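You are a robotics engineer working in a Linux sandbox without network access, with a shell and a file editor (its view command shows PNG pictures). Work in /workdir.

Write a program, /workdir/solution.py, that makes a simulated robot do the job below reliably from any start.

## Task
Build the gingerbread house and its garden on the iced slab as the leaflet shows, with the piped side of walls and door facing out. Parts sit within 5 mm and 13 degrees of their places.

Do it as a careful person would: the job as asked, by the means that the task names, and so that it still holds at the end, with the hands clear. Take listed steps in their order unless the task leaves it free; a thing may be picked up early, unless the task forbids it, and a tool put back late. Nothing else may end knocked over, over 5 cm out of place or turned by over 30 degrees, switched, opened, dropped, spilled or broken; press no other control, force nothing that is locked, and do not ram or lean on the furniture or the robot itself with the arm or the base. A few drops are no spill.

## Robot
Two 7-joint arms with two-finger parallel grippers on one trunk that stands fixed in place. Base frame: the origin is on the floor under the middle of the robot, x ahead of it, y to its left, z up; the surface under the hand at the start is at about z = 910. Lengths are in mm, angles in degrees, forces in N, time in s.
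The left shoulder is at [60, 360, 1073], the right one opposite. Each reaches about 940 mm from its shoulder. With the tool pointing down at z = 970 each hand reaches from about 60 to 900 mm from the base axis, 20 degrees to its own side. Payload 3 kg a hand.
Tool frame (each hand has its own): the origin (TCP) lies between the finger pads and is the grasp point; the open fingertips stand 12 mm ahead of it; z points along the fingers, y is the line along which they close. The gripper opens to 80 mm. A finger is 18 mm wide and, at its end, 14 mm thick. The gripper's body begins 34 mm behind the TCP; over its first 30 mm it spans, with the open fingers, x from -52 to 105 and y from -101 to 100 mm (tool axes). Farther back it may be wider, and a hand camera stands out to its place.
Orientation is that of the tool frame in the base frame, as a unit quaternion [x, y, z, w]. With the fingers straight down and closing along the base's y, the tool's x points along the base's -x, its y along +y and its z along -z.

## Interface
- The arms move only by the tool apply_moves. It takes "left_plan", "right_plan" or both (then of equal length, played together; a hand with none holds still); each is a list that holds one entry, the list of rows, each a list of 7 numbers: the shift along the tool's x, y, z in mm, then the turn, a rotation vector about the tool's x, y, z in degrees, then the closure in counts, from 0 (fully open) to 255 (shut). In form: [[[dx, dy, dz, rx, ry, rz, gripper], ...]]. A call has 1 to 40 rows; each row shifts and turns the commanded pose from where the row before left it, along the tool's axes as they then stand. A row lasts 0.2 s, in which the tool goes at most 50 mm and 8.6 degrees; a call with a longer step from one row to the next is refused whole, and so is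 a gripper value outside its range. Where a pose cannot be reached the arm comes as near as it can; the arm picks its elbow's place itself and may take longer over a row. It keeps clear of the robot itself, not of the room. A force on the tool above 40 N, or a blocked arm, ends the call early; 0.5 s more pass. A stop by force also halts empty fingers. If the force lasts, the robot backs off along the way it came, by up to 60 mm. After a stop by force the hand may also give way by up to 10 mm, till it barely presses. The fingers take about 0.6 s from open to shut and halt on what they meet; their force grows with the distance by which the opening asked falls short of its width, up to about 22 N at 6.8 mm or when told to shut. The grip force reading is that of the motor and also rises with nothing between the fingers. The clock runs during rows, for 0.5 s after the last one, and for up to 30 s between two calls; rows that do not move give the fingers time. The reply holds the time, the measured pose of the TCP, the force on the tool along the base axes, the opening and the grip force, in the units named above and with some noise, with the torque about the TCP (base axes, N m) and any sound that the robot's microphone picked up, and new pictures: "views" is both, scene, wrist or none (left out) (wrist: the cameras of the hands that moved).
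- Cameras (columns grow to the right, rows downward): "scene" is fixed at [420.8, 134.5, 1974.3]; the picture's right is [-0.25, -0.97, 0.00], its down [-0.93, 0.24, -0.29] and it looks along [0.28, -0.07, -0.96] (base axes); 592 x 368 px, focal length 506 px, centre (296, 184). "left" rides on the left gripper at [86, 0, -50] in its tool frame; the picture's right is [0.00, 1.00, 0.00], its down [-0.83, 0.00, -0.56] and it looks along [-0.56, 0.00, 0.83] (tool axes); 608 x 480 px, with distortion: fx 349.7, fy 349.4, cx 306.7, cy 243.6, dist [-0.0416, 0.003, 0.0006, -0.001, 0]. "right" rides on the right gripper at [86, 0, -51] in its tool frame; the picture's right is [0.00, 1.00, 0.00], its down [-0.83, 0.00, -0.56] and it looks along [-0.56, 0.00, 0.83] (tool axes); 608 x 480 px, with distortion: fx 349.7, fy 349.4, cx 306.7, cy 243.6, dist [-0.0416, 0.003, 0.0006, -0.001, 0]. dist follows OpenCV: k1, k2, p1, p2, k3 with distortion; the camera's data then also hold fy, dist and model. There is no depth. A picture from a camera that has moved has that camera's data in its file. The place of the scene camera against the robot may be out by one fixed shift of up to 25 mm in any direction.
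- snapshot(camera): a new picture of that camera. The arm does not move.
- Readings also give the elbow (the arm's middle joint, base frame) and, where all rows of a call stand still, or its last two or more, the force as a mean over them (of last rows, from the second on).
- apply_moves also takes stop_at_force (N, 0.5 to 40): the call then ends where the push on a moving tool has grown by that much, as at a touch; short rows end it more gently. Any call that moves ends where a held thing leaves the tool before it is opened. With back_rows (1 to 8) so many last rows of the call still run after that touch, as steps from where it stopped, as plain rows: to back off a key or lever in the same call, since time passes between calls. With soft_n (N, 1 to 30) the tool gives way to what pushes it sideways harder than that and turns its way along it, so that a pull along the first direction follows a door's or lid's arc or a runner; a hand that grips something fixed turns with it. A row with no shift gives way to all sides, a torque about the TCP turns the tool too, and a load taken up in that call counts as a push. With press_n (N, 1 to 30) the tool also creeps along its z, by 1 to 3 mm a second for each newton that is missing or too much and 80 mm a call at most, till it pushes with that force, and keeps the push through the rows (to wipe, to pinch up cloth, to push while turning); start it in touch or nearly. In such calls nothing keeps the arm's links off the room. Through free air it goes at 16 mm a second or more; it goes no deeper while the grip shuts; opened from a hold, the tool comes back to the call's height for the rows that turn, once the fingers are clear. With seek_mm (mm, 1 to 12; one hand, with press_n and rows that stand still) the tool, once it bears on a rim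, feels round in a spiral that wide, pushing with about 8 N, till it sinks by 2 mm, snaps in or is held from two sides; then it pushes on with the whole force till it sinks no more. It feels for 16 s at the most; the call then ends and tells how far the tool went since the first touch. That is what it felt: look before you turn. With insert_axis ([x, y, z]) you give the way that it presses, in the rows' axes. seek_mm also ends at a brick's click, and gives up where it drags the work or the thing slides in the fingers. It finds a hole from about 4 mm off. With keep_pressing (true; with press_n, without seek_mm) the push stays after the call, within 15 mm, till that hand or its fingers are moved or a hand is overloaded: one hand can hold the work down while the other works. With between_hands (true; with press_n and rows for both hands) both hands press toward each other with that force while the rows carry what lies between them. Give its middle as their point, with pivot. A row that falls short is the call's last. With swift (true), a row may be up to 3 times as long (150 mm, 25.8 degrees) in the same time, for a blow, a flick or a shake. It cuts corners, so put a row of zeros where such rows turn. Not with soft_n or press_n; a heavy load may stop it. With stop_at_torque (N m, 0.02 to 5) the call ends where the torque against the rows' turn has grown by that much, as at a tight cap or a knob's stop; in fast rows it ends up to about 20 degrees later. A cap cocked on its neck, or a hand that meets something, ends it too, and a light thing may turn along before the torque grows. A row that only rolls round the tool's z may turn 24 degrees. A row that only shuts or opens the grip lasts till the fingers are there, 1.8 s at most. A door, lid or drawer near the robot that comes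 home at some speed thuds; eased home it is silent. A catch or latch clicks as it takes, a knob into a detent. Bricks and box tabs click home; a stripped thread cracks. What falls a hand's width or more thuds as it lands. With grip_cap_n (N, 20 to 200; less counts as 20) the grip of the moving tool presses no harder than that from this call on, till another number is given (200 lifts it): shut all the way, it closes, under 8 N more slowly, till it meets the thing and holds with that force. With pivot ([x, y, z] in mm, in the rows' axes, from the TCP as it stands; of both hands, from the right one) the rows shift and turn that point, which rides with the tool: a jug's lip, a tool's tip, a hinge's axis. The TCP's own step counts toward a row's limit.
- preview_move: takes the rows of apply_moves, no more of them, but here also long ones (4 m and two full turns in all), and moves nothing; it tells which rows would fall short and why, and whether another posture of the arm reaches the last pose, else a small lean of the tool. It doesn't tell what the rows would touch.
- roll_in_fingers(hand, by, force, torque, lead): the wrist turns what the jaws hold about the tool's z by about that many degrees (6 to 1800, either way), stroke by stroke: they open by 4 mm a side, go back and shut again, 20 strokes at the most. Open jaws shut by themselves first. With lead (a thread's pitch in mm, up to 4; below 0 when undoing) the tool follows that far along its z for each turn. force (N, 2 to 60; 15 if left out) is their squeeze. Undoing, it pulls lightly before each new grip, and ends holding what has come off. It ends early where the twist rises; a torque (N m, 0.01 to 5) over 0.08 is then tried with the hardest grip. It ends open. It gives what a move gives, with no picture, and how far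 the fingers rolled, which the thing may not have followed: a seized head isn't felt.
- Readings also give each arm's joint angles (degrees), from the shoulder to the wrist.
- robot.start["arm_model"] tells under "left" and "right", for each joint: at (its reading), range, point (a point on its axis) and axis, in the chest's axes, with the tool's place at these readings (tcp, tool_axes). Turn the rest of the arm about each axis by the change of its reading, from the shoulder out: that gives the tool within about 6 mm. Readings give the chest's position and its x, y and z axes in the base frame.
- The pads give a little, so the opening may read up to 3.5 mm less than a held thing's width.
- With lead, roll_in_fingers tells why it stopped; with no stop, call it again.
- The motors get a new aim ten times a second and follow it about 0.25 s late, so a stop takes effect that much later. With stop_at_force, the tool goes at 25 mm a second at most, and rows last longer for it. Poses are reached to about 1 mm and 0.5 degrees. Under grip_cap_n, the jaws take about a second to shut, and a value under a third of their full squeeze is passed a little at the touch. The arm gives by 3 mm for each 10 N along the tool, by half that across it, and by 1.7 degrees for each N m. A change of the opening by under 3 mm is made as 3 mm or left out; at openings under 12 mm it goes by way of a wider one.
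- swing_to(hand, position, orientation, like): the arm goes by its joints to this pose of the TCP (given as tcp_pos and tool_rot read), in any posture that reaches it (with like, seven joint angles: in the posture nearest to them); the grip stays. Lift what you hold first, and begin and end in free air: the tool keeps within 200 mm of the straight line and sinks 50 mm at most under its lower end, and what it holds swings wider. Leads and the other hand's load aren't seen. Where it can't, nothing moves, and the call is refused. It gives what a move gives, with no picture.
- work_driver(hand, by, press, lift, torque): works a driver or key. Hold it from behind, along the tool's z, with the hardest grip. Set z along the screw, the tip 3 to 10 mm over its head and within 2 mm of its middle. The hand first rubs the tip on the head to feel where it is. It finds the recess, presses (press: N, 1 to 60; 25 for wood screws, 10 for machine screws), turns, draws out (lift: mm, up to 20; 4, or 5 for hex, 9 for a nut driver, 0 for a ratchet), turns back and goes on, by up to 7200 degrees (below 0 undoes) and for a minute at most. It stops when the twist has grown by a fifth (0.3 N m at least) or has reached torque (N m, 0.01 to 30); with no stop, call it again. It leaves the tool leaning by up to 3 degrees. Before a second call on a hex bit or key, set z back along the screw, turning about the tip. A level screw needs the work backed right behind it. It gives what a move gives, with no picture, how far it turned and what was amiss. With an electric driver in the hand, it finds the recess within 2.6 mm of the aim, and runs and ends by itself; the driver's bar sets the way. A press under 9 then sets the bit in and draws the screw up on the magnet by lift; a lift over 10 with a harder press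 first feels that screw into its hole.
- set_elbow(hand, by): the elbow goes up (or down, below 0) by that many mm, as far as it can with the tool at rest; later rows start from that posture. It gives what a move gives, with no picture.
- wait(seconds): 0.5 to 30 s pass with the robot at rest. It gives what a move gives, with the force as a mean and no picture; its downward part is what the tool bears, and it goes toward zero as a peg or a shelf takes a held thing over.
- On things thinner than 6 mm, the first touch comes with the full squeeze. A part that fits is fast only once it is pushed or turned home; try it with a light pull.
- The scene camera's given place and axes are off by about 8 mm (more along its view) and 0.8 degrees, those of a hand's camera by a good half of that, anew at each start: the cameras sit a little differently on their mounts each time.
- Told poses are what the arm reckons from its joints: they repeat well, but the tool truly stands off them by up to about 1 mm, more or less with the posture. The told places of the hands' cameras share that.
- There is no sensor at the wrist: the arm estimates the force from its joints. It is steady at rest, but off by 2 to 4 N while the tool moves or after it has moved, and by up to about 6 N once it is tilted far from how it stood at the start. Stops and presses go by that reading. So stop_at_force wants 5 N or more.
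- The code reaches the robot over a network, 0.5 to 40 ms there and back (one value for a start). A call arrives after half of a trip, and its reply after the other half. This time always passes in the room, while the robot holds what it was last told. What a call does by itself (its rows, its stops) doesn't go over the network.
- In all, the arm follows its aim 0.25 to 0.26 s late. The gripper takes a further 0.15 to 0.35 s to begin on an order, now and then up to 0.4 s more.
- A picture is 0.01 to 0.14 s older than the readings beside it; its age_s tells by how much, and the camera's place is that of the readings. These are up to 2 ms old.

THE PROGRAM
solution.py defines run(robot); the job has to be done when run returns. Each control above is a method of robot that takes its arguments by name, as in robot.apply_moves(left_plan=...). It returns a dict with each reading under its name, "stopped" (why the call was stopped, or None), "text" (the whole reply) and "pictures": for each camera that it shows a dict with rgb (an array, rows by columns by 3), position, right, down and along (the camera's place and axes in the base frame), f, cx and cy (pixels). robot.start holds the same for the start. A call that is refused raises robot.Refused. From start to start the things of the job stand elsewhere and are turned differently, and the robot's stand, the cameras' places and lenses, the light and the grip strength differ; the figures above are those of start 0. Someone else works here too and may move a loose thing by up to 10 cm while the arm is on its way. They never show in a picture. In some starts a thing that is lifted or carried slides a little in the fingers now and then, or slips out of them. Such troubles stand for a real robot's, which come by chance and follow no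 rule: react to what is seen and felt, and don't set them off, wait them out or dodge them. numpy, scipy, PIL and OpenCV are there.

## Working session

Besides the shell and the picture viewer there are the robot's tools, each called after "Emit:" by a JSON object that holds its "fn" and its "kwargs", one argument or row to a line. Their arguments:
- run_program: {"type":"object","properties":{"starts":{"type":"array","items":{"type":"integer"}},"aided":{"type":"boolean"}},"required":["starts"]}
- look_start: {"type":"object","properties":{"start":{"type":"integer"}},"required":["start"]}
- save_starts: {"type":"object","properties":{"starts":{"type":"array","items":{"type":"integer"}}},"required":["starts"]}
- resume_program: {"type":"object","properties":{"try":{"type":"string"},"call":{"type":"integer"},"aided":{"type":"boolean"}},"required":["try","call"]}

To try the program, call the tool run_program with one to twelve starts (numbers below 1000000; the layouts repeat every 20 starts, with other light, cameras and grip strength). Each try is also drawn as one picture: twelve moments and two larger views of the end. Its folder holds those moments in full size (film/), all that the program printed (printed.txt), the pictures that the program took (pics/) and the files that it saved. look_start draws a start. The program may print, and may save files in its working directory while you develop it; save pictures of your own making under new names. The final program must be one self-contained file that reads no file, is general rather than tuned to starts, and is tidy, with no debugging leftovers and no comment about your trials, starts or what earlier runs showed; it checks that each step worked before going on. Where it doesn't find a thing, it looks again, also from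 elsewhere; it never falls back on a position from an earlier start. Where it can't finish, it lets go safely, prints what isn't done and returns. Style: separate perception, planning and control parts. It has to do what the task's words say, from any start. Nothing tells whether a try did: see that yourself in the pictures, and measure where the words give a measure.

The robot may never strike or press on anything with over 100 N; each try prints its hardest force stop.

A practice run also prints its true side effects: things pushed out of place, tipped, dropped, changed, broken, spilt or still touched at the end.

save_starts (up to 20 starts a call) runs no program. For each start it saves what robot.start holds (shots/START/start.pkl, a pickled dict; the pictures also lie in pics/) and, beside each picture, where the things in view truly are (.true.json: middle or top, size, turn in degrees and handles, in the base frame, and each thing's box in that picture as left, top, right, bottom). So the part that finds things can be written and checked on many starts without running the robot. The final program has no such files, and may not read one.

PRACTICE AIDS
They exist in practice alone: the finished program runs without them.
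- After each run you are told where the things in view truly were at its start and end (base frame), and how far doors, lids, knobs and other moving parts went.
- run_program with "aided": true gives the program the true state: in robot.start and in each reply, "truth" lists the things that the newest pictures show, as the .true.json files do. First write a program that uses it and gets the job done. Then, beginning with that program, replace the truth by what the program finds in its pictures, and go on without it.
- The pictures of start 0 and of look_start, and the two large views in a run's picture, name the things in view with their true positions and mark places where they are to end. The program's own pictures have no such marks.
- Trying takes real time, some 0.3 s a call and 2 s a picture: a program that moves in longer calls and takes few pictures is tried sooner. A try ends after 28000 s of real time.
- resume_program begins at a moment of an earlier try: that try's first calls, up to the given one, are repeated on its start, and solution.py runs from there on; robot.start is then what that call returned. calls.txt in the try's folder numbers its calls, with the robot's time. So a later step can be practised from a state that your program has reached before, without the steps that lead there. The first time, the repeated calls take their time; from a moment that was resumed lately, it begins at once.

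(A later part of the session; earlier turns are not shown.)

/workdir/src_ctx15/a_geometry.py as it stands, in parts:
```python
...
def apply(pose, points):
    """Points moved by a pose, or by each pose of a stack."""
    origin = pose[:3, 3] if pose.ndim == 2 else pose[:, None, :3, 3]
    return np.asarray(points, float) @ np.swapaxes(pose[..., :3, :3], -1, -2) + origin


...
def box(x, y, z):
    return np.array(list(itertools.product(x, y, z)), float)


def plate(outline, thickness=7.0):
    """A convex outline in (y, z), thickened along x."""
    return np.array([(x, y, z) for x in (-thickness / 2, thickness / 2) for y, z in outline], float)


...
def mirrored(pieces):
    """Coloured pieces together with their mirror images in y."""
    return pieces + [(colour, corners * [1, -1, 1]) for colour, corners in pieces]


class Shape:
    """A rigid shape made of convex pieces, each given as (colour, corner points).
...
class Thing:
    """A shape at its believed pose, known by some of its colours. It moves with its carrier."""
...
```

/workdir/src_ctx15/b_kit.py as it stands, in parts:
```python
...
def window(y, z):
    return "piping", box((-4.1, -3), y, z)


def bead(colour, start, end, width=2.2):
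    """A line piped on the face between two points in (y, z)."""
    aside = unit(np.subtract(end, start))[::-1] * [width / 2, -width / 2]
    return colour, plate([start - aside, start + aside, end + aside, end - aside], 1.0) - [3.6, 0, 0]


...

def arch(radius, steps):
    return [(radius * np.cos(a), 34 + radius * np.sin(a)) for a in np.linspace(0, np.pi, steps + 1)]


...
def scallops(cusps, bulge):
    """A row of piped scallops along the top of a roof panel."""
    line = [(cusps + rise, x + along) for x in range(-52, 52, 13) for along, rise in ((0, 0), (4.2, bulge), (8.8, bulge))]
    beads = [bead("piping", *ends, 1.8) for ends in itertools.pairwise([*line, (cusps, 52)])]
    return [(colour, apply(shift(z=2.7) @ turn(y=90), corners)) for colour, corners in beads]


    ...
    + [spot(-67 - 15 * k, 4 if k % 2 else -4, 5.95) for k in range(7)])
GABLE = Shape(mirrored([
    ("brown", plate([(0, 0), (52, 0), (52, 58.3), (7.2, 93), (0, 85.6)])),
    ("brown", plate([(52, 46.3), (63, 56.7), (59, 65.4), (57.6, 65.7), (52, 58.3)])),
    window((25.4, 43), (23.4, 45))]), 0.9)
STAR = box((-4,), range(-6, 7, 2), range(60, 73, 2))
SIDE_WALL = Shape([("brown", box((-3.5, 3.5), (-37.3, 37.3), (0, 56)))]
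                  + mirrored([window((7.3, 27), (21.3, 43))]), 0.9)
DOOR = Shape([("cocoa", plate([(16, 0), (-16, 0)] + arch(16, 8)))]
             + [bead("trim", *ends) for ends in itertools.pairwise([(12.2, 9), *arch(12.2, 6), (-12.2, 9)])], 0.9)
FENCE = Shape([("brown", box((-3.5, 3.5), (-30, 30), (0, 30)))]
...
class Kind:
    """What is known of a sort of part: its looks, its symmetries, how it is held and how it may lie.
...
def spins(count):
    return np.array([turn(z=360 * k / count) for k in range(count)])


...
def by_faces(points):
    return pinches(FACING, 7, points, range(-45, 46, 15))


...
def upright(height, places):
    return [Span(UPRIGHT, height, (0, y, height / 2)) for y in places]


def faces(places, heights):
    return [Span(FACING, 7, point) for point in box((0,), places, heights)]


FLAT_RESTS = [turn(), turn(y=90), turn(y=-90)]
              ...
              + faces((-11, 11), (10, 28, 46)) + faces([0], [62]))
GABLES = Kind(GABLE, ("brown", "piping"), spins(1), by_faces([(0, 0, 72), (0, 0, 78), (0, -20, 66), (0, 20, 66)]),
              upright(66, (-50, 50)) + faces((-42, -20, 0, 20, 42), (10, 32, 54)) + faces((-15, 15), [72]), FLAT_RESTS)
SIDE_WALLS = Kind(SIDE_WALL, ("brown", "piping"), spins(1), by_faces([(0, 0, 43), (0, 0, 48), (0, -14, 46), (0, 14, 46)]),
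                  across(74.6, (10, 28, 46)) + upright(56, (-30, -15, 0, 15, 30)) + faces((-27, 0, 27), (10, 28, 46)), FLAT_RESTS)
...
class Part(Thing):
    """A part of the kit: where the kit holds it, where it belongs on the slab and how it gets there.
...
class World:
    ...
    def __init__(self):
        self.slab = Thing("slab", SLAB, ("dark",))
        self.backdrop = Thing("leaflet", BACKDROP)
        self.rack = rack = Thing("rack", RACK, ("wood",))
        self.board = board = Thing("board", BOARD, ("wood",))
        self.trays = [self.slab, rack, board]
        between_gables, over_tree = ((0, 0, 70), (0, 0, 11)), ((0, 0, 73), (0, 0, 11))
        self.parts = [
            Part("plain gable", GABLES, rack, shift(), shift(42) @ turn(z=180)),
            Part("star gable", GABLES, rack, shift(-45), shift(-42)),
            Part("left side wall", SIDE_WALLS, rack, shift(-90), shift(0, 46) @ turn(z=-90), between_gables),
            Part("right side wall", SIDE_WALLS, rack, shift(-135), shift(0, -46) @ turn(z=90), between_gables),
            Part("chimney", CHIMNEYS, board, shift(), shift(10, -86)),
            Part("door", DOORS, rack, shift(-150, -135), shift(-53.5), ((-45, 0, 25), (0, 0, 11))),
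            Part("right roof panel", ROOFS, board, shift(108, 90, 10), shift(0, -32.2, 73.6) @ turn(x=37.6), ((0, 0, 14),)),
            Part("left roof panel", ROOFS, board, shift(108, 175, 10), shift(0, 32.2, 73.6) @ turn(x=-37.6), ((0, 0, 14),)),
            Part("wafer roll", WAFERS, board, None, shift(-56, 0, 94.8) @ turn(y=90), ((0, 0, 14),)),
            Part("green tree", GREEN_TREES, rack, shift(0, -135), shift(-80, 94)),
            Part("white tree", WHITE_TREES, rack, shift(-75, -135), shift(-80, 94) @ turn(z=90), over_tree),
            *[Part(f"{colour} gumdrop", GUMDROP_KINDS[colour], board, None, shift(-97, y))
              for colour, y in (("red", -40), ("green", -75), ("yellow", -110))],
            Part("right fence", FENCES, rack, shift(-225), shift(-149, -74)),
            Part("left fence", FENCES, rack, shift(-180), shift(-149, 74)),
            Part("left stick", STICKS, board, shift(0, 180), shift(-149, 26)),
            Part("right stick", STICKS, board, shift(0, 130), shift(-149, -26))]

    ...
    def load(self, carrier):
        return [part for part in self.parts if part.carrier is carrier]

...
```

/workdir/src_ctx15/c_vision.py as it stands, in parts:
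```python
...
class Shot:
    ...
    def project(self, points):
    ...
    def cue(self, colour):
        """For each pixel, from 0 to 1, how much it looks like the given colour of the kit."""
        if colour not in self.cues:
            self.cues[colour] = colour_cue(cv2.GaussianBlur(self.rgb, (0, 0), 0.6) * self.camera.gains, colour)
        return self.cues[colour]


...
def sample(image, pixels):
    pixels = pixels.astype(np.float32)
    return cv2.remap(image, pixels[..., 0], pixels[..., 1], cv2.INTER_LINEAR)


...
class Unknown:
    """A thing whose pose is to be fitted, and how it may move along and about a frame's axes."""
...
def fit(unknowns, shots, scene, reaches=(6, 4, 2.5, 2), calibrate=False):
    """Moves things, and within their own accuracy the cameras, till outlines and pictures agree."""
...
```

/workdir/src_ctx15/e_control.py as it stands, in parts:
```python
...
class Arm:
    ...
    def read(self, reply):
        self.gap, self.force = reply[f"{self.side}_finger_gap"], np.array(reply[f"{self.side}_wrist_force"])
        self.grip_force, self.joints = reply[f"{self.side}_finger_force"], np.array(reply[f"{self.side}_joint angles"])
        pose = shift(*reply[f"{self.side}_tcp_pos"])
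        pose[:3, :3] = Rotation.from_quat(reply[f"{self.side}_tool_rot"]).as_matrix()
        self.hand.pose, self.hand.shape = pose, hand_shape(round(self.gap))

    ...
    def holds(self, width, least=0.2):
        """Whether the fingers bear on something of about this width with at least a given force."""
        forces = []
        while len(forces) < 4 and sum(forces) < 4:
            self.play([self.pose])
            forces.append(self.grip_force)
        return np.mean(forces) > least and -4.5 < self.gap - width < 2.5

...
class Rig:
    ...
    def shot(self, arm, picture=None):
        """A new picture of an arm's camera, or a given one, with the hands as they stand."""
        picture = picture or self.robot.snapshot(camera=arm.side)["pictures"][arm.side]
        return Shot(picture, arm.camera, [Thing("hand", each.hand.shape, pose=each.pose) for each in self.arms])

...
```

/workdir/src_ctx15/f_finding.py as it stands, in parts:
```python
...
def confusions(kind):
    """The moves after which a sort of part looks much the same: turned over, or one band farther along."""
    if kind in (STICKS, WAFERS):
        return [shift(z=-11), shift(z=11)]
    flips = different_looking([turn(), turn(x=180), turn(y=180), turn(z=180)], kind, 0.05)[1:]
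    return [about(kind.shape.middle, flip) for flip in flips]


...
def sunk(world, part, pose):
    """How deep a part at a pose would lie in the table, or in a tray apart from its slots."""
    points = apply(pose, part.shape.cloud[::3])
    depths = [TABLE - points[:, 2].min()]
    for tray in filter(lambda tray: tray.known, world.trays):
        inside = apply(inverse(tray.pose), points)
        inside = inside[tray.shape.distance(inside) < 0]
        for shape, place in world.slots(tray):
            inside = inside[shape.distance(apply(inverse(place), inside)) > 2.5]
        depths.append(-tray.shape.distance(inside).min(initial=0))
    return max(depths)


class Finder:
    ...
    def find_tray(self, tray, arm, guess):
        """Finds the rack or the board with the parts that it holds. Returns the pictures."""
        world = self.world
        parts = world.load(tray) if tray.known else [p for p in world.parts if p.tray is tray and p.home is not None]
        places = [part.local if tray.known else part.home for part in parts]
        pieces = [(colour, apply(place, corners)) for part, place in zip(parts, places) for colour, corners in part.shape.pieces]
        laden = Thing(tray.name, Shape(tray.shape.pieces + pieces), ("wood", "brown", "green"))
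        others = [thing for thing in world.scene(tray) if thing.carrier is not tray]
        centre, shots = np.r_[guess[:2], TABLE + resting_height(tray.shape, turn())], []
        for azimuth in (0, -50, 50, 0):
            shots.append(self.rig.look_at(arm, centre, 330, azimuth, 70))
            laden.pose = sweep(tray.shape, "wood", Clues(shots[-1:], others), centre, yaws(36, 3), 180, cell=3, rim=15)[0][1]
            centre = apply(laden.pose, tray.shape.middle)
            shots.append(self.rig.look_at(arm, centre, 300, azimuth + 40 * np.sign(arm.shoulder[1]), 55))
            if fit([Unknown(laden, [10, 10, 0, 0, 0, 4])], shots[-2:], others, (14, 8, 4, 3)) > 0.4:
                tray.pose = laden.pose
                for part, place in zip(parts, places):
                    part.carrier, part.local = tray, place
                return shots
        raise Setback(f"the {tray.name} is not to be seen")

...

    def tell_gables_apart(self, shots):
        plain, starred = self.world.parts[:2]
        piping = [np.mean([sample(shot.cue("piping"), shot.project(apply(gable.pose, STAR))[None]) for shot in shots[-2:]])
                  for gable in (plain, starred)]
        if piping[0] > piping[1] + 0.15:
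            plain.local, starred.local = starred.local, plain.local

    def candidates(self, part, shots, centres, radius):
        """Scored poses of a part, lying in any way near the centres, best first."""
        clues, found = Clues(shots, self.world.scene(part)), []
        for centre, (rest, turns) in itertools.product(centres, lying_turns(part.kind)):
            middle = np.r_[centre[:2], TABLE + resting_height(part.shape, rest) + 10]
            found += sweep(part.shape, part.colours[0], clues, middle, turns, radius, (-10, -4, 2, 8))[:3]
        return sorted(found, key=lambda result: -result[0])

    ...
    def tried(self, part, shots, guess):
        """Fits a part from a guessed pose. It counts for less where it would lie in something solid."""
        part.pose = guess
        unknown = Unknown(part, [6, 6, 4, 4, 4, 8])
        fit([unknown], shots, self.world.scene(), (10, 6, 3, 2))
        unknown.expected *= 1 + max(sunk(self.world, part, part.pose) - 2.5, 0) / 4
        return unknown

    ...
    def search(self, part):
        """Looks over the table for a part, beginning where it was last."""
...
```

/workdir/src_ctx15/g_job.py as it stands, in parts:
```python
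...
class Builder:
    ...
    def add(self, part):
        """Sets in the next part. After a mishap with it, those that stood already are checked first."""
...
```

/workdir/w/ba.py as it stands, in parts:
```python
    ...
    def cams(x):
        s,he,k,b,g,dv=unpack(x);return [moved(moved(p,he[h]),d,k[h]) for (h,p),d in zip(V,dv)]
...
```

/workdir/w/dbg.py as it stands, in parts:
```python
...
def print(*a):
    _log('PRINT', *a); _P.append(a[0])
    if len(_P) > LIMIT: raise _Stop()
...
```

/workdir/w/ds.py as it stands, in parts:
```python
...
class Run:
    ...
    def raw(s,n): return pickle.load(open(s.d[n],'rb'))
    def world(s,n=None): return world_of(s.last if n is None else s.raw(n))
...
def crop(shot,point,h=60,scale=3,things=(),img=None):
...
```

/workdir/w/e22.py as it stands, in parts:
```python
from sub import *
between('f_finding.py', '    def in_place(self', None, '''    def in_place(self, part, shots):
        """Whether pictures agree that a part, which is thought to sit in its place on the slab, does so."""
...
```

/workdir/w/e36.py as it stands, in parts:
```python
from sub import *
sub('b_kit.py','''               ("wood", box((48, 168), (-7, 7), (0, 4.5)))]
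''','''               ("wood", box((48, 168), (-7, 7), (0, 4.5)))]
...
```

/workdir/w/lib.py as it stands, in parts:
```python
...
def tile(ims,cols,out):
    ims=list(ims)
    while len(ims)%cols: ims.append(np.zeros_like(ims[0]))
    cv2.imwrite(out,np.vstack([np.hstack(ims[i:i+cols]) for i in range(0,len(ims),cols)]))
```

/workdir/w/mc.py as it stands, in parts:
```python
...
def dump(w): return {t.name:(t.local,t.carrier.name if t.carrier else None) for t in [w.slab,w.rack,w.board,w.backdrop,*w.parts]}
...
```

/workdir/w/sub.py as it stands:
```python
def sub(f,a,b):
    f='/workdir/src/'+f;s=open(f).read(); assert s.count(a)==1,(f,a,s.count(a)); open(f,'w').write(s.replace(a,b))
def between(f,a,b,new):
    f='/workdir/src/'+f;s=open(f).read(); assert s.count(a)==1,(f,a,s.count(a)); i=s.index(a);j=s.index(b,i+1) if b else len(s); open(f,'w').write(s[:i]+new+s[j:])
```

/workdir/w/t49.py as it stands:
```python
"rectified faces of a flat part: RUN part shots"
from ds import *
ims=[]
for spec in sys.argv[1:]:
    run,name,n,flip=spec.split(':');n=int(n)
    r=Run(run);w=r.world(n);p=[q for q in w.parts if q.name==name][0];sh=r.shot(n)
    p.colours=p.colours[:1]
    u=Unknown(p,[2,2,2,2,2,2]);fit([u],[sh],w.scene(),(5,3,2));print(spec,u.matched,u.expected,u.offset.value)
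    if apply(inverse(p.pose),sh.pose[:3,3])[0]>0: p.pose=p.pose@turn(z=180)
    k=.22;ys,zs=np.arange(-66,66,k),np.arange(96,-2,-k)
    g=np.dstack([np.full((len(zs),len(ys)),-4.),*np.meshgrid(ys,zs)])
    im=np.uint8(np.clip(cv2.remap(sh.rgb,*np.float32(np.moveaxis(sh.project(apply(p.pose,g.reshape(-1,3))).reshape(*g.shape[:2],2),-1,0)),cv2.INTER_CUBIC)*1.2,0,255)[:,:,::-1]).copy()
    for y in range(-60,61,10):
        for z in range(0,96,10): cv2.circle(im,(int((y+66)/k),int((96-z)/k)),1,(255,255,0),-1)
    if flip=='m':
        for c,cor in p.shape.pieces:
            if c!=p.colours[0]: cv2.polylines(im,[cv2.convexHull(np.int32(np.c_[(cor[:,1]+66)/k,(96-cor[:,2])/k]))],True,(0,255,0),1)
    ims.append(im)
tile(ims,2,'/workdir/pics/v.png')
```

View /workdir/pics/v.png

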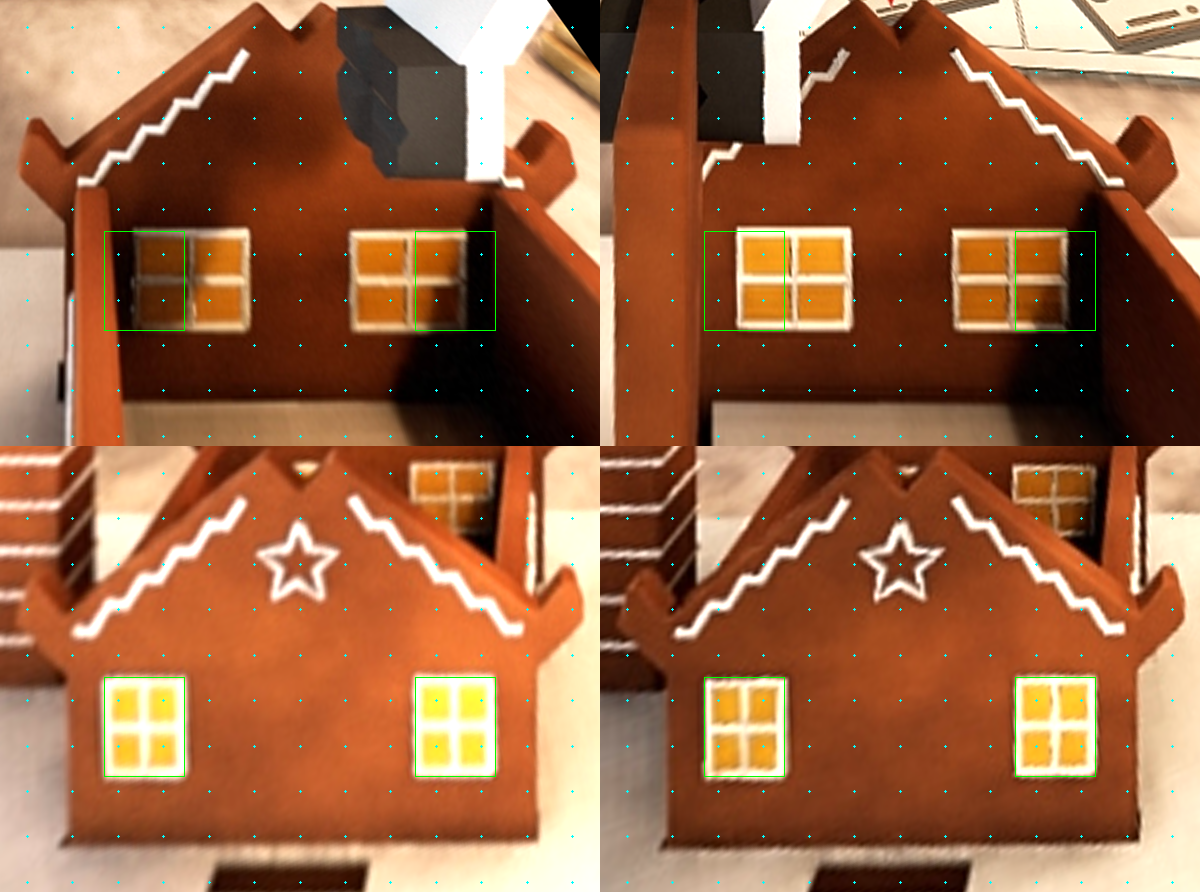

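```bash
cd /workdir/w; grep -n "GABLE\|STAR" ../src/*.py *.py | grep -v "^e[0-9]" | cut -c1-170; cat > e37.py <<'EOF'
from sub import *
between('b_kit.py','GABLE = Shape(mirrored([','SIDE_WALL = ','''STAR = [((4.2 if k % 2 else 9) * np.sin(k * np.pi / 5), 69.5 + (4.2 if k % 2 else 9) * np.cos(k * np.pi / 5)) for k in range(6)]
PLAIN_GABLE, STAR_GABLE = gable((11, 36.3), []), gable((25.4, 43), STAR)
''')
sub('b_kit.py','''def arch(radius, steps):''','''def piped(colour, line, width=2.2):
    return [bead(colour, *ends, width) for ends in itertools.pairwise(line)]


def gable(window_sides, ornament):
    """A gable wall with its hooks for the roof, two windows, a zigzag under each slope and half an ornament."""
    zigzag = [(11.8 + 7.5 * (k // 2) + 3.3 * (k % 2), 84.5 - 5.85 * (k // 2) - 5.2 * (k % 2)) for k in range(11)]
    return Shape(mirrored([("brown", plate([(0, 0), (52, 0), (52, 58.3), (7.2, 93), (0, 85.6)])),
                           ("brown", plate([(52, 46.3), (63, 56.7), (59, 65.4), (57.6, 65.7), (52, 58.3)])),
                           window(window_sides, (23.4, 45.2)), *piped("piping", zigzag), *piped("piping", ornament, 1.8)]), 0.9)


def arch(radius, steps):''')
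sub('b_kit.py','''    beads = [bead("piping", *ends, 1.8) for ends in itertools.pairwise([*line, (cusps, 52)])]
''','''    beads = piped("piping", [*line, (cusps, 52)], 1.8)
''')
sub('b_kit.py','''[bead("trim", *ends) for ends in itertools.pairwise([(12.2, 9), *arch(12.2, 6), (-12.2, 9)])], 0.9)''','''piped("trim", [(12.2, 9), *arch(12.2, 6), (-12.2, 9)]), 0.9)''')
between('b_kit.py','GABLES = Kind(GABLE','SIDE_WALLS = ','''PLAIN_GABLES, STAR_GABLES = (
    Kind(shape, ("brown", "piping"), spins(1), by_faces([(0, 0, 72), (0, 0, 78), (0, -20, 66), (0, 20, 66)]),
         upright(66, (-50, 50)) + faces((-42, -20, 0, 20, 42), (10, 32, 54)) + faces((-15, 15), [72]), FLAT_RESTS)
    for shape in (PLAIN_GABLE, STAR_GABLE))
''')
sub('b_kit.py','Part("plain gable", GABLES','Part("plain gable", PLAIN_GABLES')
sub('b_kit.py','Part("star gable", GABLES','Part("star gable", STAR_GABLES')
between('f_finding.py','    def tell_gables_apart','    def candidates','''    def tell_gables_apart(self, shots):
        """Swaps the gables' places in the rack if the star shows on the one that was taken for the plain one."""
        plain, starred = self.world.parts[:2]
        patch = box((-4,), range(-6, 7, 2), range(62, 77, 2))
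        piping = [np.mean([sample(shot.cue("piping"), shot.project(apply(wall.pose, patch))[None]) for shot in shots[-2:]])
                  for wall in (plain, starred)]
        if piping[0] > piping[1] + 0.15:
            plain.local, starred.local = starred.local, plain.local

''')
EOF
python e37.py;  python t49.py "037_start162:plain gable:108:m" "037_start154:plain gable:87:m" "037_start162:star gable:119:m" "037_start154:star gable:104:m"
```

```text
../src/b_kit.py:74:GABLE = Shape(mirrored([
../src/b_kit.py:78:STAR = box((-4,), range(-6, 7, 2), range(60, 73, 2))
../src/b_kit.py:204:GABLES = Kind(GABLE, ("brown", "piping"), spins(1), by_faces([(0, 0, 72), (0, 0, 78), (0, -20, 66), (0, 20, 66)]),
../src/b_kit.py:259:            Part("plain gable", GABLES, rack, shift(), shift(42) @ turn(z=180)),
../src/b_kit.py:260:            Part("star gable", GABLES, rack, shift(-45), shift(-42)),
../src/f_finding.py:187:        piping = [np.mean([sample(shot.cue("piping"), shot.project(apply(gable.pose, STAR))[None]) for shot in shots[-2:]])
t14.py:9:    w.rack.pose=P('plain gable wall',GABLE);w.board.pose=P('gingerbread chimney',CHIMNEY)
t3.py:3:SH={'plain gable wall':GABLE,'star gable wall':GABLE,'gingerbread side wall':SIDE_WALL,'gingerbread fence':FENCE,'chocolate door':DOOR,'green tree biscuit':GREEN_
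037_start162:plain gable:108:m 65 78 [-0.92  0.34  0.49  0.26 -0.64  0.24]
037_start154:plain gable:87:m 49 54 [-1.76 -1.21  1.62 -0.45 -0.97 -0.42]
037_start162:star gable:119:m 43 44 [ 0.38 -0.12  0.19 -0.31  0.45  0.11]
037_start154:star gable:104:m 40 42 [ 0.13 -0.2   0.58  0.05  0.11  0.73]
```

View /workdir/pics/v.png

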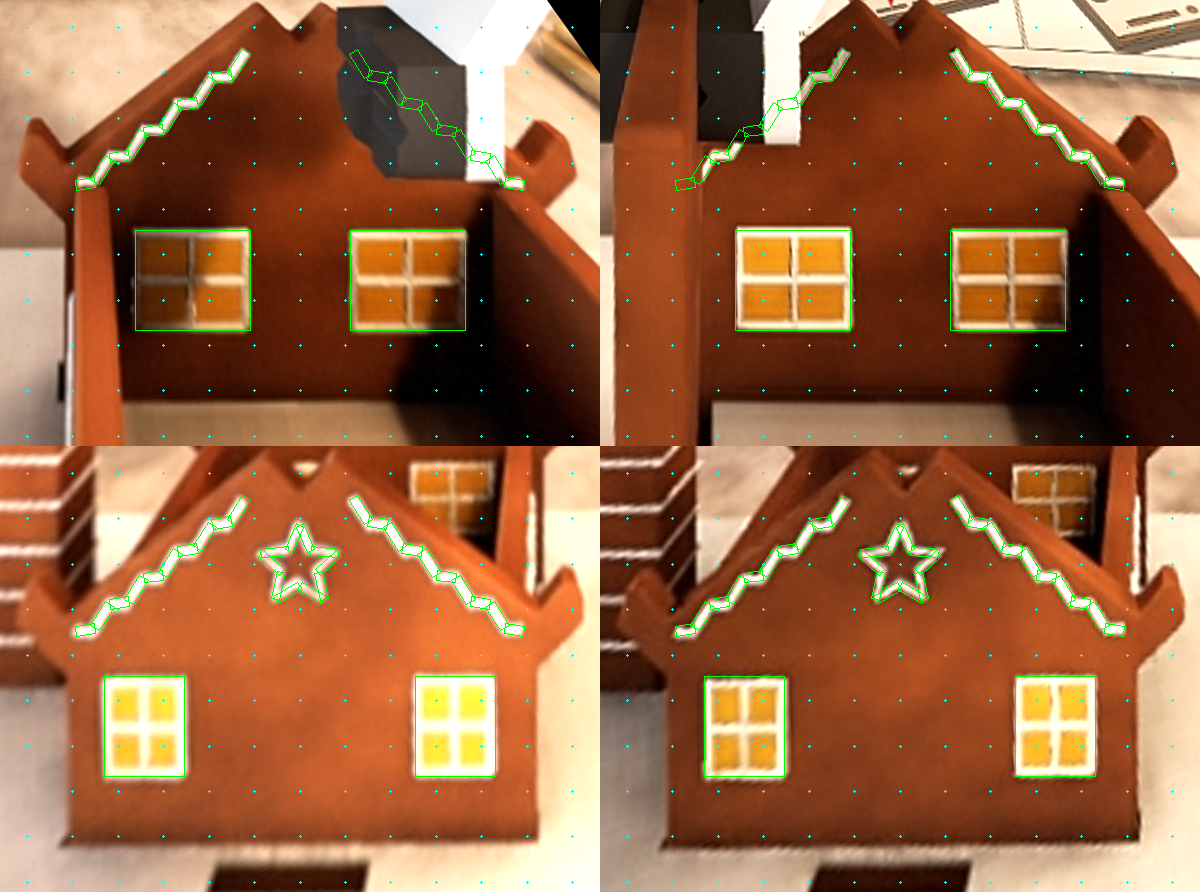

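```bash
cd /workdir/w; sed -i 's/,GABLE)/,PLAIN_GABLE)/' t14.py; cat > t50.py <<'EOF'
"facing margins in the rack"
from ds import *
import re,os,collections
R=collections.defaultdict(list);G=[]
class F(Finder):
    def __init__(s,w): s.world=w
runs=sorted(glob.glob('/workdir/runs/0[123]*/log.txt'))[int(sys.argv[1])::2]
for f in runs:
    run=f.split('/')[-2]
    L=[m for m in re.finditer(r'recognise \[(\d+), (\d+)\] ((?:plain|star) gable|\w+ side wall|door) ',open(f).read())]
    if not L: continue
    r=Run(run);seen=set()
    for m in L:
        name=m.group(3);ns=[int(m.group(1)),int(m.group(2))]
        if name in seen or not all(n in r.d for n in ns): continue
        w=r.world(ns[0]);p=[q for q in w.parts if q.name==name][0]
        if p.carrier is not w.rack: continue
        seen.add(name);shots=[r.shot(n) for n in ns];fd=F(w)
        if np.linalg.norm((p.local-p.home)[:3,3])>8: print('not at home',run,name,p.local[:3,3])
        p.local=p.home
        a=fd.tried(p,shots,p.pose);pa=a.pose
        pm=[(sum(x.matched for x in a.matches if x.colour==c),sum(x.expected for x in a.matches if x.colour==c)) for c in p.colours]
        b=fd.tried(p,shots,pa@confusions(p.kind)[-1])
        R[name].append((a.merit-b.merit,a.support,pm[1][0]/max(pm[1][1],1),pm[1][1]))
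        if a.merit-b.merit<15 or a.support<.75: print(run,name,ns,pm,f'{a.merit:.0f} {b.merit:.0f} sup {a.support:.2f}',a.offset.value)
for k,v in R.items(): v=np.array(v);print(k,len(v),'margin',np.percentile(v[:,0],[0,10,50]),'support',np.percentile(v[:,1],[0,10,50]),'piping share',np.percentile(v[:,2],[0,10,50]),'n',v[:,3].min())
EOF
export OMP_NUM_THREADS=1; python t50.py 0 > o1.txt 2>&1 & OMP_NUM_THREADS=1 python t50.py 1 > o2.txt 2>&1; wait; cat o1.txt o2.txt | cut -c1-200
```

```text
010_start62 door [166, 167] [(46, 70), (45, 58)] 54 34 sup 0.71 [-0.07  0.35  0.1   0.32  0.16  0.15]
015_start60 left side wall [77, 78] [(130, 143), (68, 68)] 127 86 sup 0.74 [ 2.67  1.74 -0.82 -0.16  0.55 -0.  ]
016_start106 star gable [72, 73] [(212, 234), (169, 190)] 247 125 sup 0.74 [ 3.38  1.63 -0.65 -0.03  0.14  0.  ]
016_start106 left side wall [84, 85] [(138, 141), (67, 68)] 123 86 sup 0.71 [ 3.73  1.47 -1.1  -0.28  0.5  -0.17]
016_start106 right side wall [98, 99] [(137, 141), (68, 68)] 123 83 sup 0.72 [ 3.65  1.65 -1.14 -0.23  0.38 -0.09]
016_start106 door [126, 127] [(57, 75), (48, 63)] 57 12 sup 0.69 [ 3.36  1.37 -0.34  0.36  0.13  0.08]
024_start128 plain gable [38, 39] [(216, 232), (138, 162)] 224 129 sup 0.73 [ 2.47  0.69 -0.71 -0.02  0.1  -0.26]
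027_start129 door [97, 98] [(58, 75), (48, 63)] 61 16 sup 0.70 [ 2.54  1.25 -0.3  -0.02  0.14 -0.01]
028_start140 left side wall [69, 70] [(126, 142), (68, 68)] 124 76 sup 0.73 [ 3.12  2.03 -0.76 -0.1   0.31 -0.13]
028_start144 left side wall [94, 95] [(138, 140), (67, 68)] 127 92 sup 0.72 [ 3.3   2.08 -1.16  0.02  0.21  0.05]
028_start144 right side wall [110, 111] [(139, 141), (68, 68)] 133 95 sup 0.74 [ 3.33  2.11 -1.09  0.04  0.2   0.01]
035_start130 left side wall [142, 143] [(18, 138), (0, 68)] -245 -151 sup 0.06 [-1.42 -0.87 -1.35 -2.84 -1.25  5.74]
035_start130 right side wall [161, 162] [(4, 144), (11, 68)] -238 -176 sup 0.06 [-3.98 -1.21  1.56 -0.63 -1.7   5.69]
035_start130 door [209, 210] [(0, 72), (0, 62)] -134 -82 sup 0.00 [0. 0. 0. 0. 0. 0.]
035_start137 right side wall [108, 109] [(138, 142), (68, 68)] 134 88 sup 0.74 [ 2.92  1.23 -0.91 -0.23  0.35 -0.08]
035_start137 door [134, 135] [(56, 71), (53, 63)] 62 33 sup 0.70 [ 3.44  1.04 -0.56 -0.19 -0.13 -0.23]
036_start151 plain gable [62, 63] [(68, 222), (12, 163)] -317 -140 sup 0.17 [ 1.87  5.07  0.24 -1.58 -2.61 -3.87]
036_start151 door [131, 132] [(13, 63), (2, 56)] -192 -83 sup 0.07 [ 2.97  2.58 -6.3  -3.58  1.    2.13]
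036_start153 right side wall [76, 77] [(138, 142), (68, 68)] 133 88 sup 0.74 [ 2.46  1.94 -1.01 -0.12  0.33  0.06]
036_start153 door [113, 114] [(54, 72), (50, 61)] 59 16 sup 0.70 [ 2.82  2.01 -0.41  0.1  -0.16  0.43]
037_start156 left side wall [81, 82] [(139, 142), (67, 68)] 134 92 sup 0.74 [ 3.26  2.59 -0.96 -0.2   0.38 -0.04]
037_start156 right side wall [95, 96] [(137, 141), (68, 68)] 128 85 sup 0.73 [ 3.48  2.24 -1.04 -0.25  0.27 -0.13]
plain gable 22 margin [-177.12   95.34  135.  ] support [0.17 0.78 0.88] piping share [0.07 0.77 0.84] n 152.0
star gable 22 margin [121.54 149.57 165.  ] support [0.74 0.76 0.89] piping share [0.85 0.88 0.93] n 174.0
left side wall 22 margin [-93.26  37.03  60.97] support [0.06 0.72 0.81] piping share [0.   0.99 1.  ] n 68.0
right side wall 22 margin [-62.28  40.41  48.37] support [0.06 0.73 0.81] piping share [0.16 1.   1.  ] n 68.0
door 22 margin [-108.54   20.89   46.46] support [0.   0.69 0.8 ] piping share [0.   0.76 0.96] n 56.0
016_start101 right side wall [147, 148] [(68, 83), (28, 60)] 47 36 sup 0.66 [ -2.73   1.74  -1.28  -0.77 -14.41   0.16]
017_start107 left side wall [69, 70] [(133, 142), (67, 68)] 129 87 sup 0.74 [ 2.53  1.7  -0.85 -0.12  0.17 -0.17]
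018_start107 left side wall [69, 70] [(135, 142), (66, 68)] 133 93 sup 0.75 [ 2.49  1.81 -0.82 -0.11  0.17 -0.16]
018_start107 door [165, 166] [(62, 73), (53, 62)] 72 37 sup 0.73 [ 2.23  1.86 -0.62 -0.03 -0.55  0.25]
024_start126 left side wall [74, 75] [(137, 141), (68, 68)] 131 90 sup 0.74 [ 4.28  1.94 -1.   -0.18  0.15 -0.11]
024_start126 door [140, 141] [(58, 70), (52, 63)] 55 22 sup 0.67 [ 4.88  1.59 -0.89 -0.15 -0.36 -0.31]
028_start149 plain gable [27, 28] [(212, 228), (126, 164)] 192 122 sup 0.70 [ 2.96  1.71 -0.7  -0.1   0.11 -0.02]
028_start149 left side wall [59, 60] [(132, 141), (68, 68)] 115 83 sup 0.70 [ 3.58  1.62 -1.07 -0.27  0.34 -0.16]
028_start149 right side wall [73, 74] [(138, 142), (68, 68)] 130 93 sup 0.73 [ 3.57  1.58 -0.97 -0.3   0.37 -0.15]
028_start149 door [99, 100] [(57, 72), (51, 63)] 61 18 sup 0.70 [ 3.49  1.62 -0.49  0.07  0.07 -0.05]
035_start132 door [122, 123] [(59, 66), (52, 58)] 74 37 sup 0.75 [ 2.6   0.81 -0.72 -0.18 -0.39 -0.07]
035_start138 door [156, 157] [(71, 79), (65, 72)] 84 42 sup 0.72 [ 3.61  1.37 -0.94 -0.17 -0.6  -0.21]
036_start152 left side wall [66, 67] [(137, 141), (68, 68)] 130 89 sup 0.73 [ 4.09  1.27 -1.05 -0.09  0.38 -0.01]
036_start152 right side wall [80, 81] [(136, 142), (68, 68)] 133 92 sup 0.74 [ 4.06  1.41 -0.94 -0.04  0.38  0.01]
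036_start152 door [120, 121] [(58, 71), (51, 63)] 53 19 sup 0.66 [ 4.57  1.46 -0.86 -0.2  -0.34 -0.2 ]
plain gable 19 margin [ 69.51 100.8  120.84] support [0.7  0.79 0.91] piping share [0.77 0.8  0.84] n 157.0
star gable 18 margin [146.  148.7 171.5] support [0.76 0.79 0.9 ] piping share [0.89 0.91 0.94] n 181.0
left side wall 19 margin [32.51 40.6  68.  ] support [0.7  0.73 0.95] piping share [0.97 0.98 1.  ] n 68.0
right side wall 19 margin [10.22 38.23 68.  ] support [0.66 0.74 0.92] piping share [0.47 1.   1.  ] n 60.0
door 18 margin [29.62 33.73 43.51] support [0.66 0.69 0.8 ] piping share [0.79 0.81 0.87] n 58.0
```

```bash
cd /workdir/w; cat > t51.py <<'EOF'
"rack and board fits against the truth"
from ds import *
import re
out=[]
for f in sorted(glob.glob('/workdir/runs/0[23]*/log.txt')):
    run=f.split('/')[-2];txt=open(f).read()
    if '===== look round' not in txt: continue
    r=Run(run);row=[]
    for tray,key,home in (('rack','plain gable wall',(0,0,46.5)),('board','gingerbread chimney',(0,0,55))):
        m=re.search(r'fit \[(\d+), (\d+)\] '+tray,txt)
        if not m: continue
        ns=[int(m.group(1)),int(m.group(2))];shots=[r.shot(n) for n in ns]
        w=r.world(ns[1]+1);t=getattr(w,tray)
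        if not t.known: continue
        T=r.raw(ns[1])['truth'];T=T['things'] if isinstance(T,dict) else T
        T=[x['centre'] for x in T if x['name']==key]
        if not T: continue
        parts=[p for p in w.parts if p.tray is t and p.home is not None]
        pieces=[(c,apply(p.home,k)) for p in parts for c,k in p.shape.pieces]
        sh=Shape(t.shape.pieces+pieces)
        res=[(apply(t.pose,home)-T[0])[:2]]
        for cols in (('brown','green'),('brown','green','piping')):
            laden=Thing(tray,sh,cols,t.pose);u=Unknown(laden,[10,10,0,0,0,4]);fit([u],shots,[w.slab],(6,4,3))
            res.append(np.r_[(apply(laden.pose,home)-T[0])[:2],u.support])
        row+=res
    print(run,*row,flush=True)
EOF
python t51.py 2>&1 | cut -c1-200
```

```text
023_start122 [-3.23 -1.18] [-0.43 -0.24  0.85] [-0.57 -0.23  0.85] [ 2.33 -0.32] [0.67 0.14 0.73] [0.37 0.13 0.86]
023_start131 [-2.49 -0.87] [-0.18  0.27  0.9 ] [-0.21  0.2   0.92] [ 1.92 -1.5 ] [ 1.83 -1.25  0.67] [ 0.97 -1.15  0.83]
023_start139 [-1.32 -0.61] [0.08 0.24 0.88] [0.01 0.22 0.9 ] [ 1.04 -0.34] [ 0.39 -0.05  0.67] [ 0.   -0.    0.82]
024_start121 [-1.64 -0.44] [0.07 0.27 0.9 ] [0.07 0.21 0.91] [ 1.05 -0.33] [0.7  0.03 0.62] [0.15 0.   0.76]
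024_start123 [-0.94 -2.07] [ 0.66 -1.01  0.91] [ 0.61 -1.07  0.92] [ 1.23 -0.5 ] [ 0.87 -0.23  0.72] [ 0.27 -0.24  0.86]
024_start126 [-3.07 -2.19] [ 0.35 -0.68  0.89] [ 0.27 -0.71  0.9 ] [ 1.94 -0.24] [1.04 0.26 0.71] [0.57 0.31 0.88]
024_start128 [-3.11 -0.19] [-1.19  1.42  0.86] [-1.24  1.42  0.89] [ 2.89 -0.05] [0.66 0.19 0.55] [0.52 0.28 0.76]
027_start123 [-0.92 -1.96] [ 0.61 -0.97  0.9 ] [ 0.56 -1.03  0.91] [1.19 0.03] [0.94 0.36 0.67] [0.29 0.28 0.85]
027_start129 [-2.22 -2.13] [-0.41 -0.41  0.86] [-0.48 -0.41  0.87] [ 1.63 -0.12] [1.07 0.15 0.67] [ 0.7  -0.03  0.84]
027_start134 [-0.11 -1.02] [ 0.84 -0.34  0.81] [ 0.76 -0.34  0.84] [ 2.22 -0.68] [ 1.48 -0.38  0.52] [ 0.97 -0.43  0.67]
027_start135 [ 0.06 -0.19] [ 0.18 -0.02  0.85] [ 0.18 -0.04  0.88] [ 2.05 -0.3 ] [0.87 0.03 0.6 ] [ 0.43 -0.04  0.81]
027_start136 [-2.88 -1.47] [ 0.26 -0.1   0.88] [ 0.24 -0.13  0.89] [0.53 0.03] [-0.14  0.26  0.57] [-0.43  0.31  0.78]
028_start140 [-3.25 -1.39] [-0.25  0.05  0.88] [-0.25 -0.01  0.9 ] [ 0.64 -0.53] [ 0.14 -0.51  0.72] [-0.41 -0.24  0.86]
028_start143 [-0.14 -0.96] [ 0.29 -0.51  0.85] [ 0.12 -0.49  0.88] [1.52 0.31] [1.18 0.59 0.65] [0.59 0.59 0.83]
028_start144 [-2.37 -2.61] [ 0.52 -0.77  0.91] [ 0.51 -0.85  0.92] [ 0.8  -0.32] [0.3  0.11 0.56] [-0.33  0.07  0.77]
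028_start149 [-3.16 -3.13] [-0.21 -1.71  0.83] [-0.3  -1.71  0.85] [0.83 0.2 ] [0.22 0.52 0.65] [-0.14  0.5   0.82]
028_start155 [-0.43  0.04] [-0.37  0.11  0.86] [-0.4   0.07  0.88] [ 1.   -0.36] [ 0.19 -0.    0.65] [-0.31  0.12  0.83]
035_start130 [-0.41 -0.58] [0.02 0.28 0.82] [-0.06  0.32  0.85] [1.   0.26] [0.55 0.65 0.66] [-0.02  0.53  0.84]
035_start132 [-2.01 -1.56] [-0.05 -0.64  0.91] [-0.09 -0.72  0.92] [ 1.55 -0.84] [ 0.61 -0.55  0.67] [-0.03 -0.43  0.85]
035_start137 [-2.41 -1.27] [0.08 0.01 0.89] [ 0.05 -0.05  0.89] [ 1.31 -0.38] [ 0.93 -0.02  0.67] [0.2  0.14 0.84]
035_start138 [-1.96 -1.86] [ 0.63 -0.62  0.9 ] [ 0.65 -0.65  0.92] [ 1.02 -0.7 ] [ 0.32 -0.19  0.69] [-0.13 -0.27  0.86]
035_start145 [-1.46  0.39] [-0.74  0.75  0.91] [-0.79  0.74  0.9 ] [2.55 0.75] [1.11 1.05 0.72] [0.41 0.94 0.87]
036_start150 [0.27 0.47] [0.38 0.71 0.85] [0.33 0.71 0.88] [ 0.96 -0.24] [0.24 0.3  0.59] [-0.32  0.07  0.81]
036_start151 [-3.24 -0.87] [-0.49  0.44  0.87] [-0.53  0.37  0.89] [ 1.44 -0.23] [ 0.92 -0.12  0.66] [ 0.46 -0.15  0.85]
036_start152 [-3.83 -2.  ] [-0.7  -0.83  0.87] [-0.79 -0.89  0.89] [ 2.5  -0.78] [-0.09 -0.32  0.66] [-0.45 -0.1   0.83]
036_start153 [-1.47 -2.45] [ 0.31 -0.62  0.88] [ 0.26 -0.63  0.88] [ 2.52 -0.13] [0.94 0.13 0.64] [0.67 0.07 0.82]
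037_start154 [-1.08 -1.32] [0.66 0.13 0.92] [0.65 0.05 0.92] [ 1.53 -0.21] [ 1.51 -0.11  0.67] [ 0.39 -0.01  0.82]
037_start156 [-2.34 -2.78] [ 0.81 -1.35  0.89] [ 0.75 -1.36  0.9 ] [ 0.66 -0.43] [ 0.18 -0.32  0.63] [-0.43 -0.19  0.83]
037_start162 [-1.63 -2.12] [-0.42 -1.63  0.88] [-0.49 -1.69  0.88] [ 1.66 -0.76] [ 0.52 -0.43  0.66] [ 0.15 -0.46  0.83]
037_start171 [-3.62 -1.08] [-0.24  0.57  0.84] [-0.31  0.53  0.87] [ 1.16 -0.31] [ 1.12 -0.08  0.55] [0.21 0.23 0.75]
```

```bash
cd /workdir/w; cat > e38.py <<'EOF'
from sub import *
sub('f_finding.py','''                tray.pose = laden.pose
''','''                laden.colours = ("brown", "green", "piping")
                fit([Unknown(laden, [3, 3, 0, 0, 0, 1])], shots[-2:], others, (6, 4, 3))
                tray.pose = laden.pose
''')
sub('f_finding.py','''        """Finds the rack or the board with the parts that it holds. Returns the pictures."""''','''        """Finds the rack or the board, first by its wood and then exactly by the parts that it holds. Returns the pictures."""''')
sub('f_finding.py','inside)) > 2.5]','inside)) > 5]')
EOF
python e38.py; cat > t52.py <<'EOF'
"the leaflet in each layout, rectified"
from ds import *
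import re
best={}
for f in sorted(glob.glob('/workdir/runs/0[123]*/log.txt')):
    run=f.split('/')[-2];lay=int(run.split('start')[1])%20
    r=Run(run) if glob.glob(f'/workdir/runs/{run}/s0*.pkl') else None
    if not r: continue
    for n in sorted(r.d)[8:200]:
        d=r.raw(n)
        if 'leaflet' not in d['world']: continue
        L=d['world']['leaflet'][0];p=d['picture']
        c=apply(L,(210,0,60))-p['position'];z=c@p['along']
        if z<50: continue
        u=abs(c@p['right'])/z;v=abs(c@p['down'])/z
        s=z*(1+max(u-.3,0)*3+max(v-.3,0)*3)
        if s<best.get(lay,(1e9,))[0]: best[lay]=(s,run,n)
print(sorted(best));pickle.dump(best,open('leaf.pkl','wb'))
EOF
python t52.py; ls ../shots | head -30; ls ../shots/0 ../shots/0/pics
```

```text
[0, 1, 2, 3, 4, 5, 6, 7, 8, 9, 10, 11, 12, 13, 14, 15, 16, 17, 18, 19]
0
1
10
11
12
13
14
15
16
17
18
19
2
20
21
22
23
24
25
26
27
28
29
3
30
31
32
33
34
35
../shots/0:
pics
start.pkl

../shots/0/pics:
000_left.json
000_left.png
000_left.true.json
000_right.json
000_right.png
000_right.true.json
000_scene.json
000_scene.png
000_scene.true.json
```

```bash
cd /workdir/w; cat > t53.py <<'EOF'
from ds import *
best=pickle.load(open('leaf.pkl','rb'));ims=[]
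for lay in sorted(best):
    s,run,n=best[lay];r=Run(run);sh=r.shot(n);L=r.raw(n)['world']['leaflet'][0]
    ys,zs=np.meshgrid(np.arange(210,-210,-1.1),np.arange(150,-40,-.9))
    g=np.dstack([200+.4*zs,ys,zs])
    im=np.uint8(np.clip(sample(sh.rgb,sh.project(apply(L,g.reshape(-1,3))).reshape(*g.shape[:2],2))*r.cams[r.raw(n)['side']].gains,0,255)[:,:,::-1]).copy()
    cv2.putText(im,str(lay),(3,14),0,.5,(0,0,255),2);ims.append(im)
tile(ims,4,'/workdir/pics/v.png')
EOF
python t53.py
```

```text
(no output)
```

View /workdir/pics/v.png

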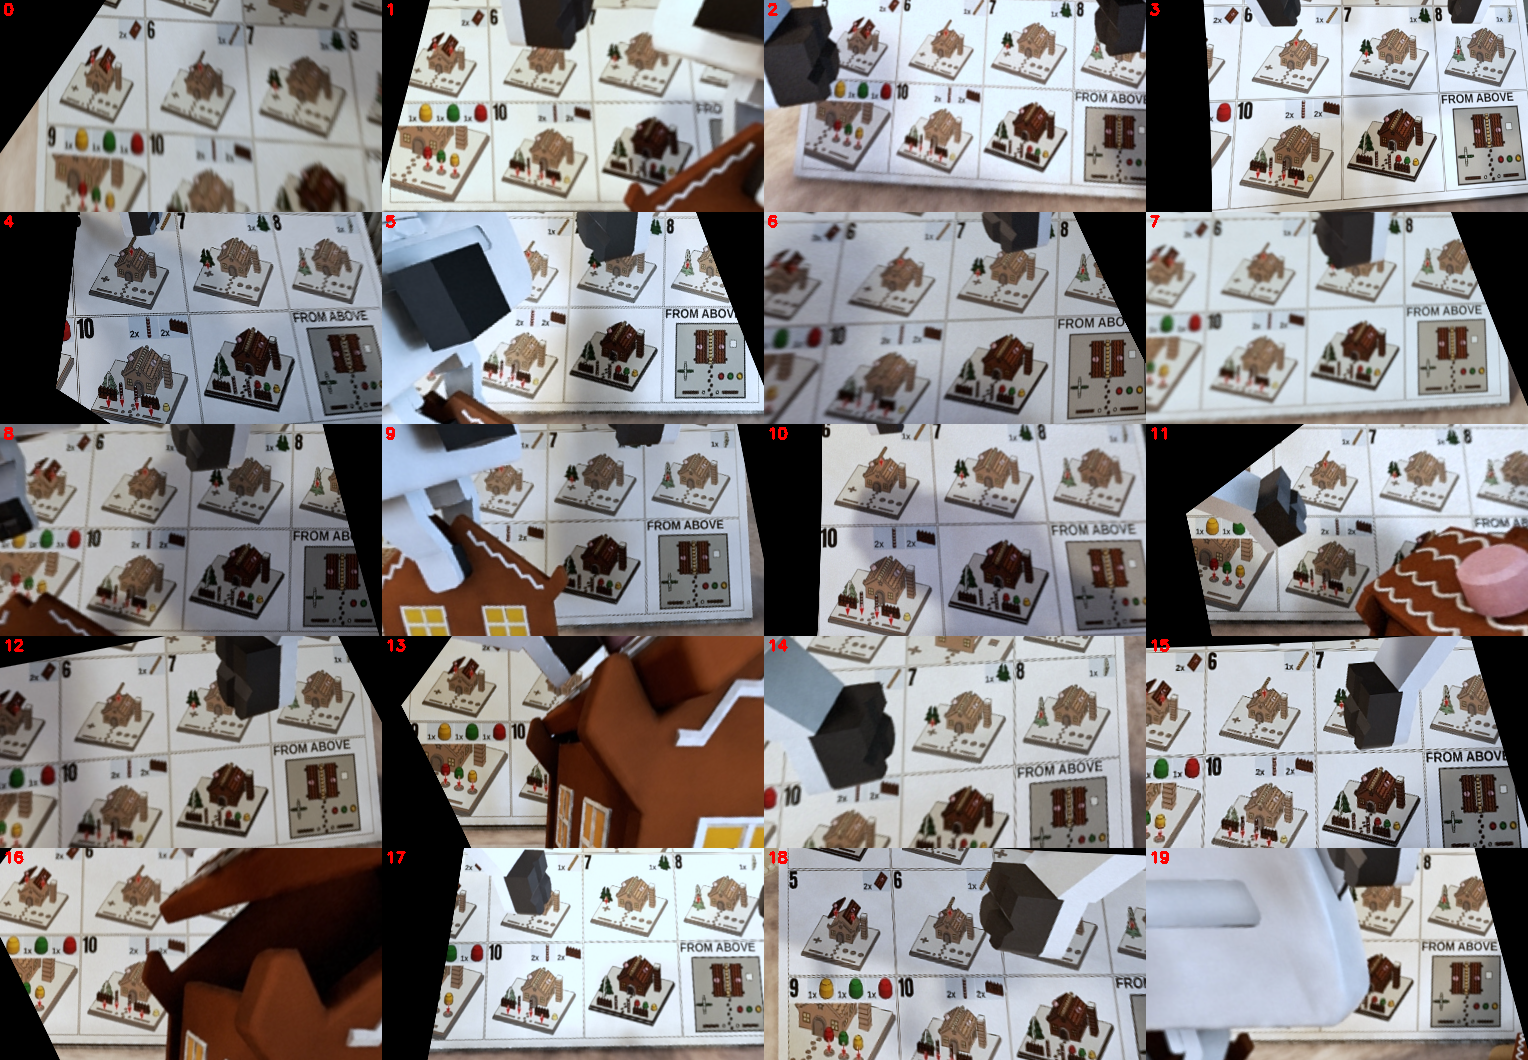

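```bash
cd /workdir/w; grep -l "truly" ../runs/037_start162/*.txt; python - <<'EOF'
from ds import *
r=Run('037_start162');N=sorted(r.d)[-6:];w=r.world()
ims=[cv2.resize(crop(r.shot(n),w.slab.middle+(0,0,35),190,3),(480,480),interpolation=cv2.INTER_AREA) for n in N]
tile(ims,3,'/workdir/pics/v.png')
EOF
```

```text
(no output)
```

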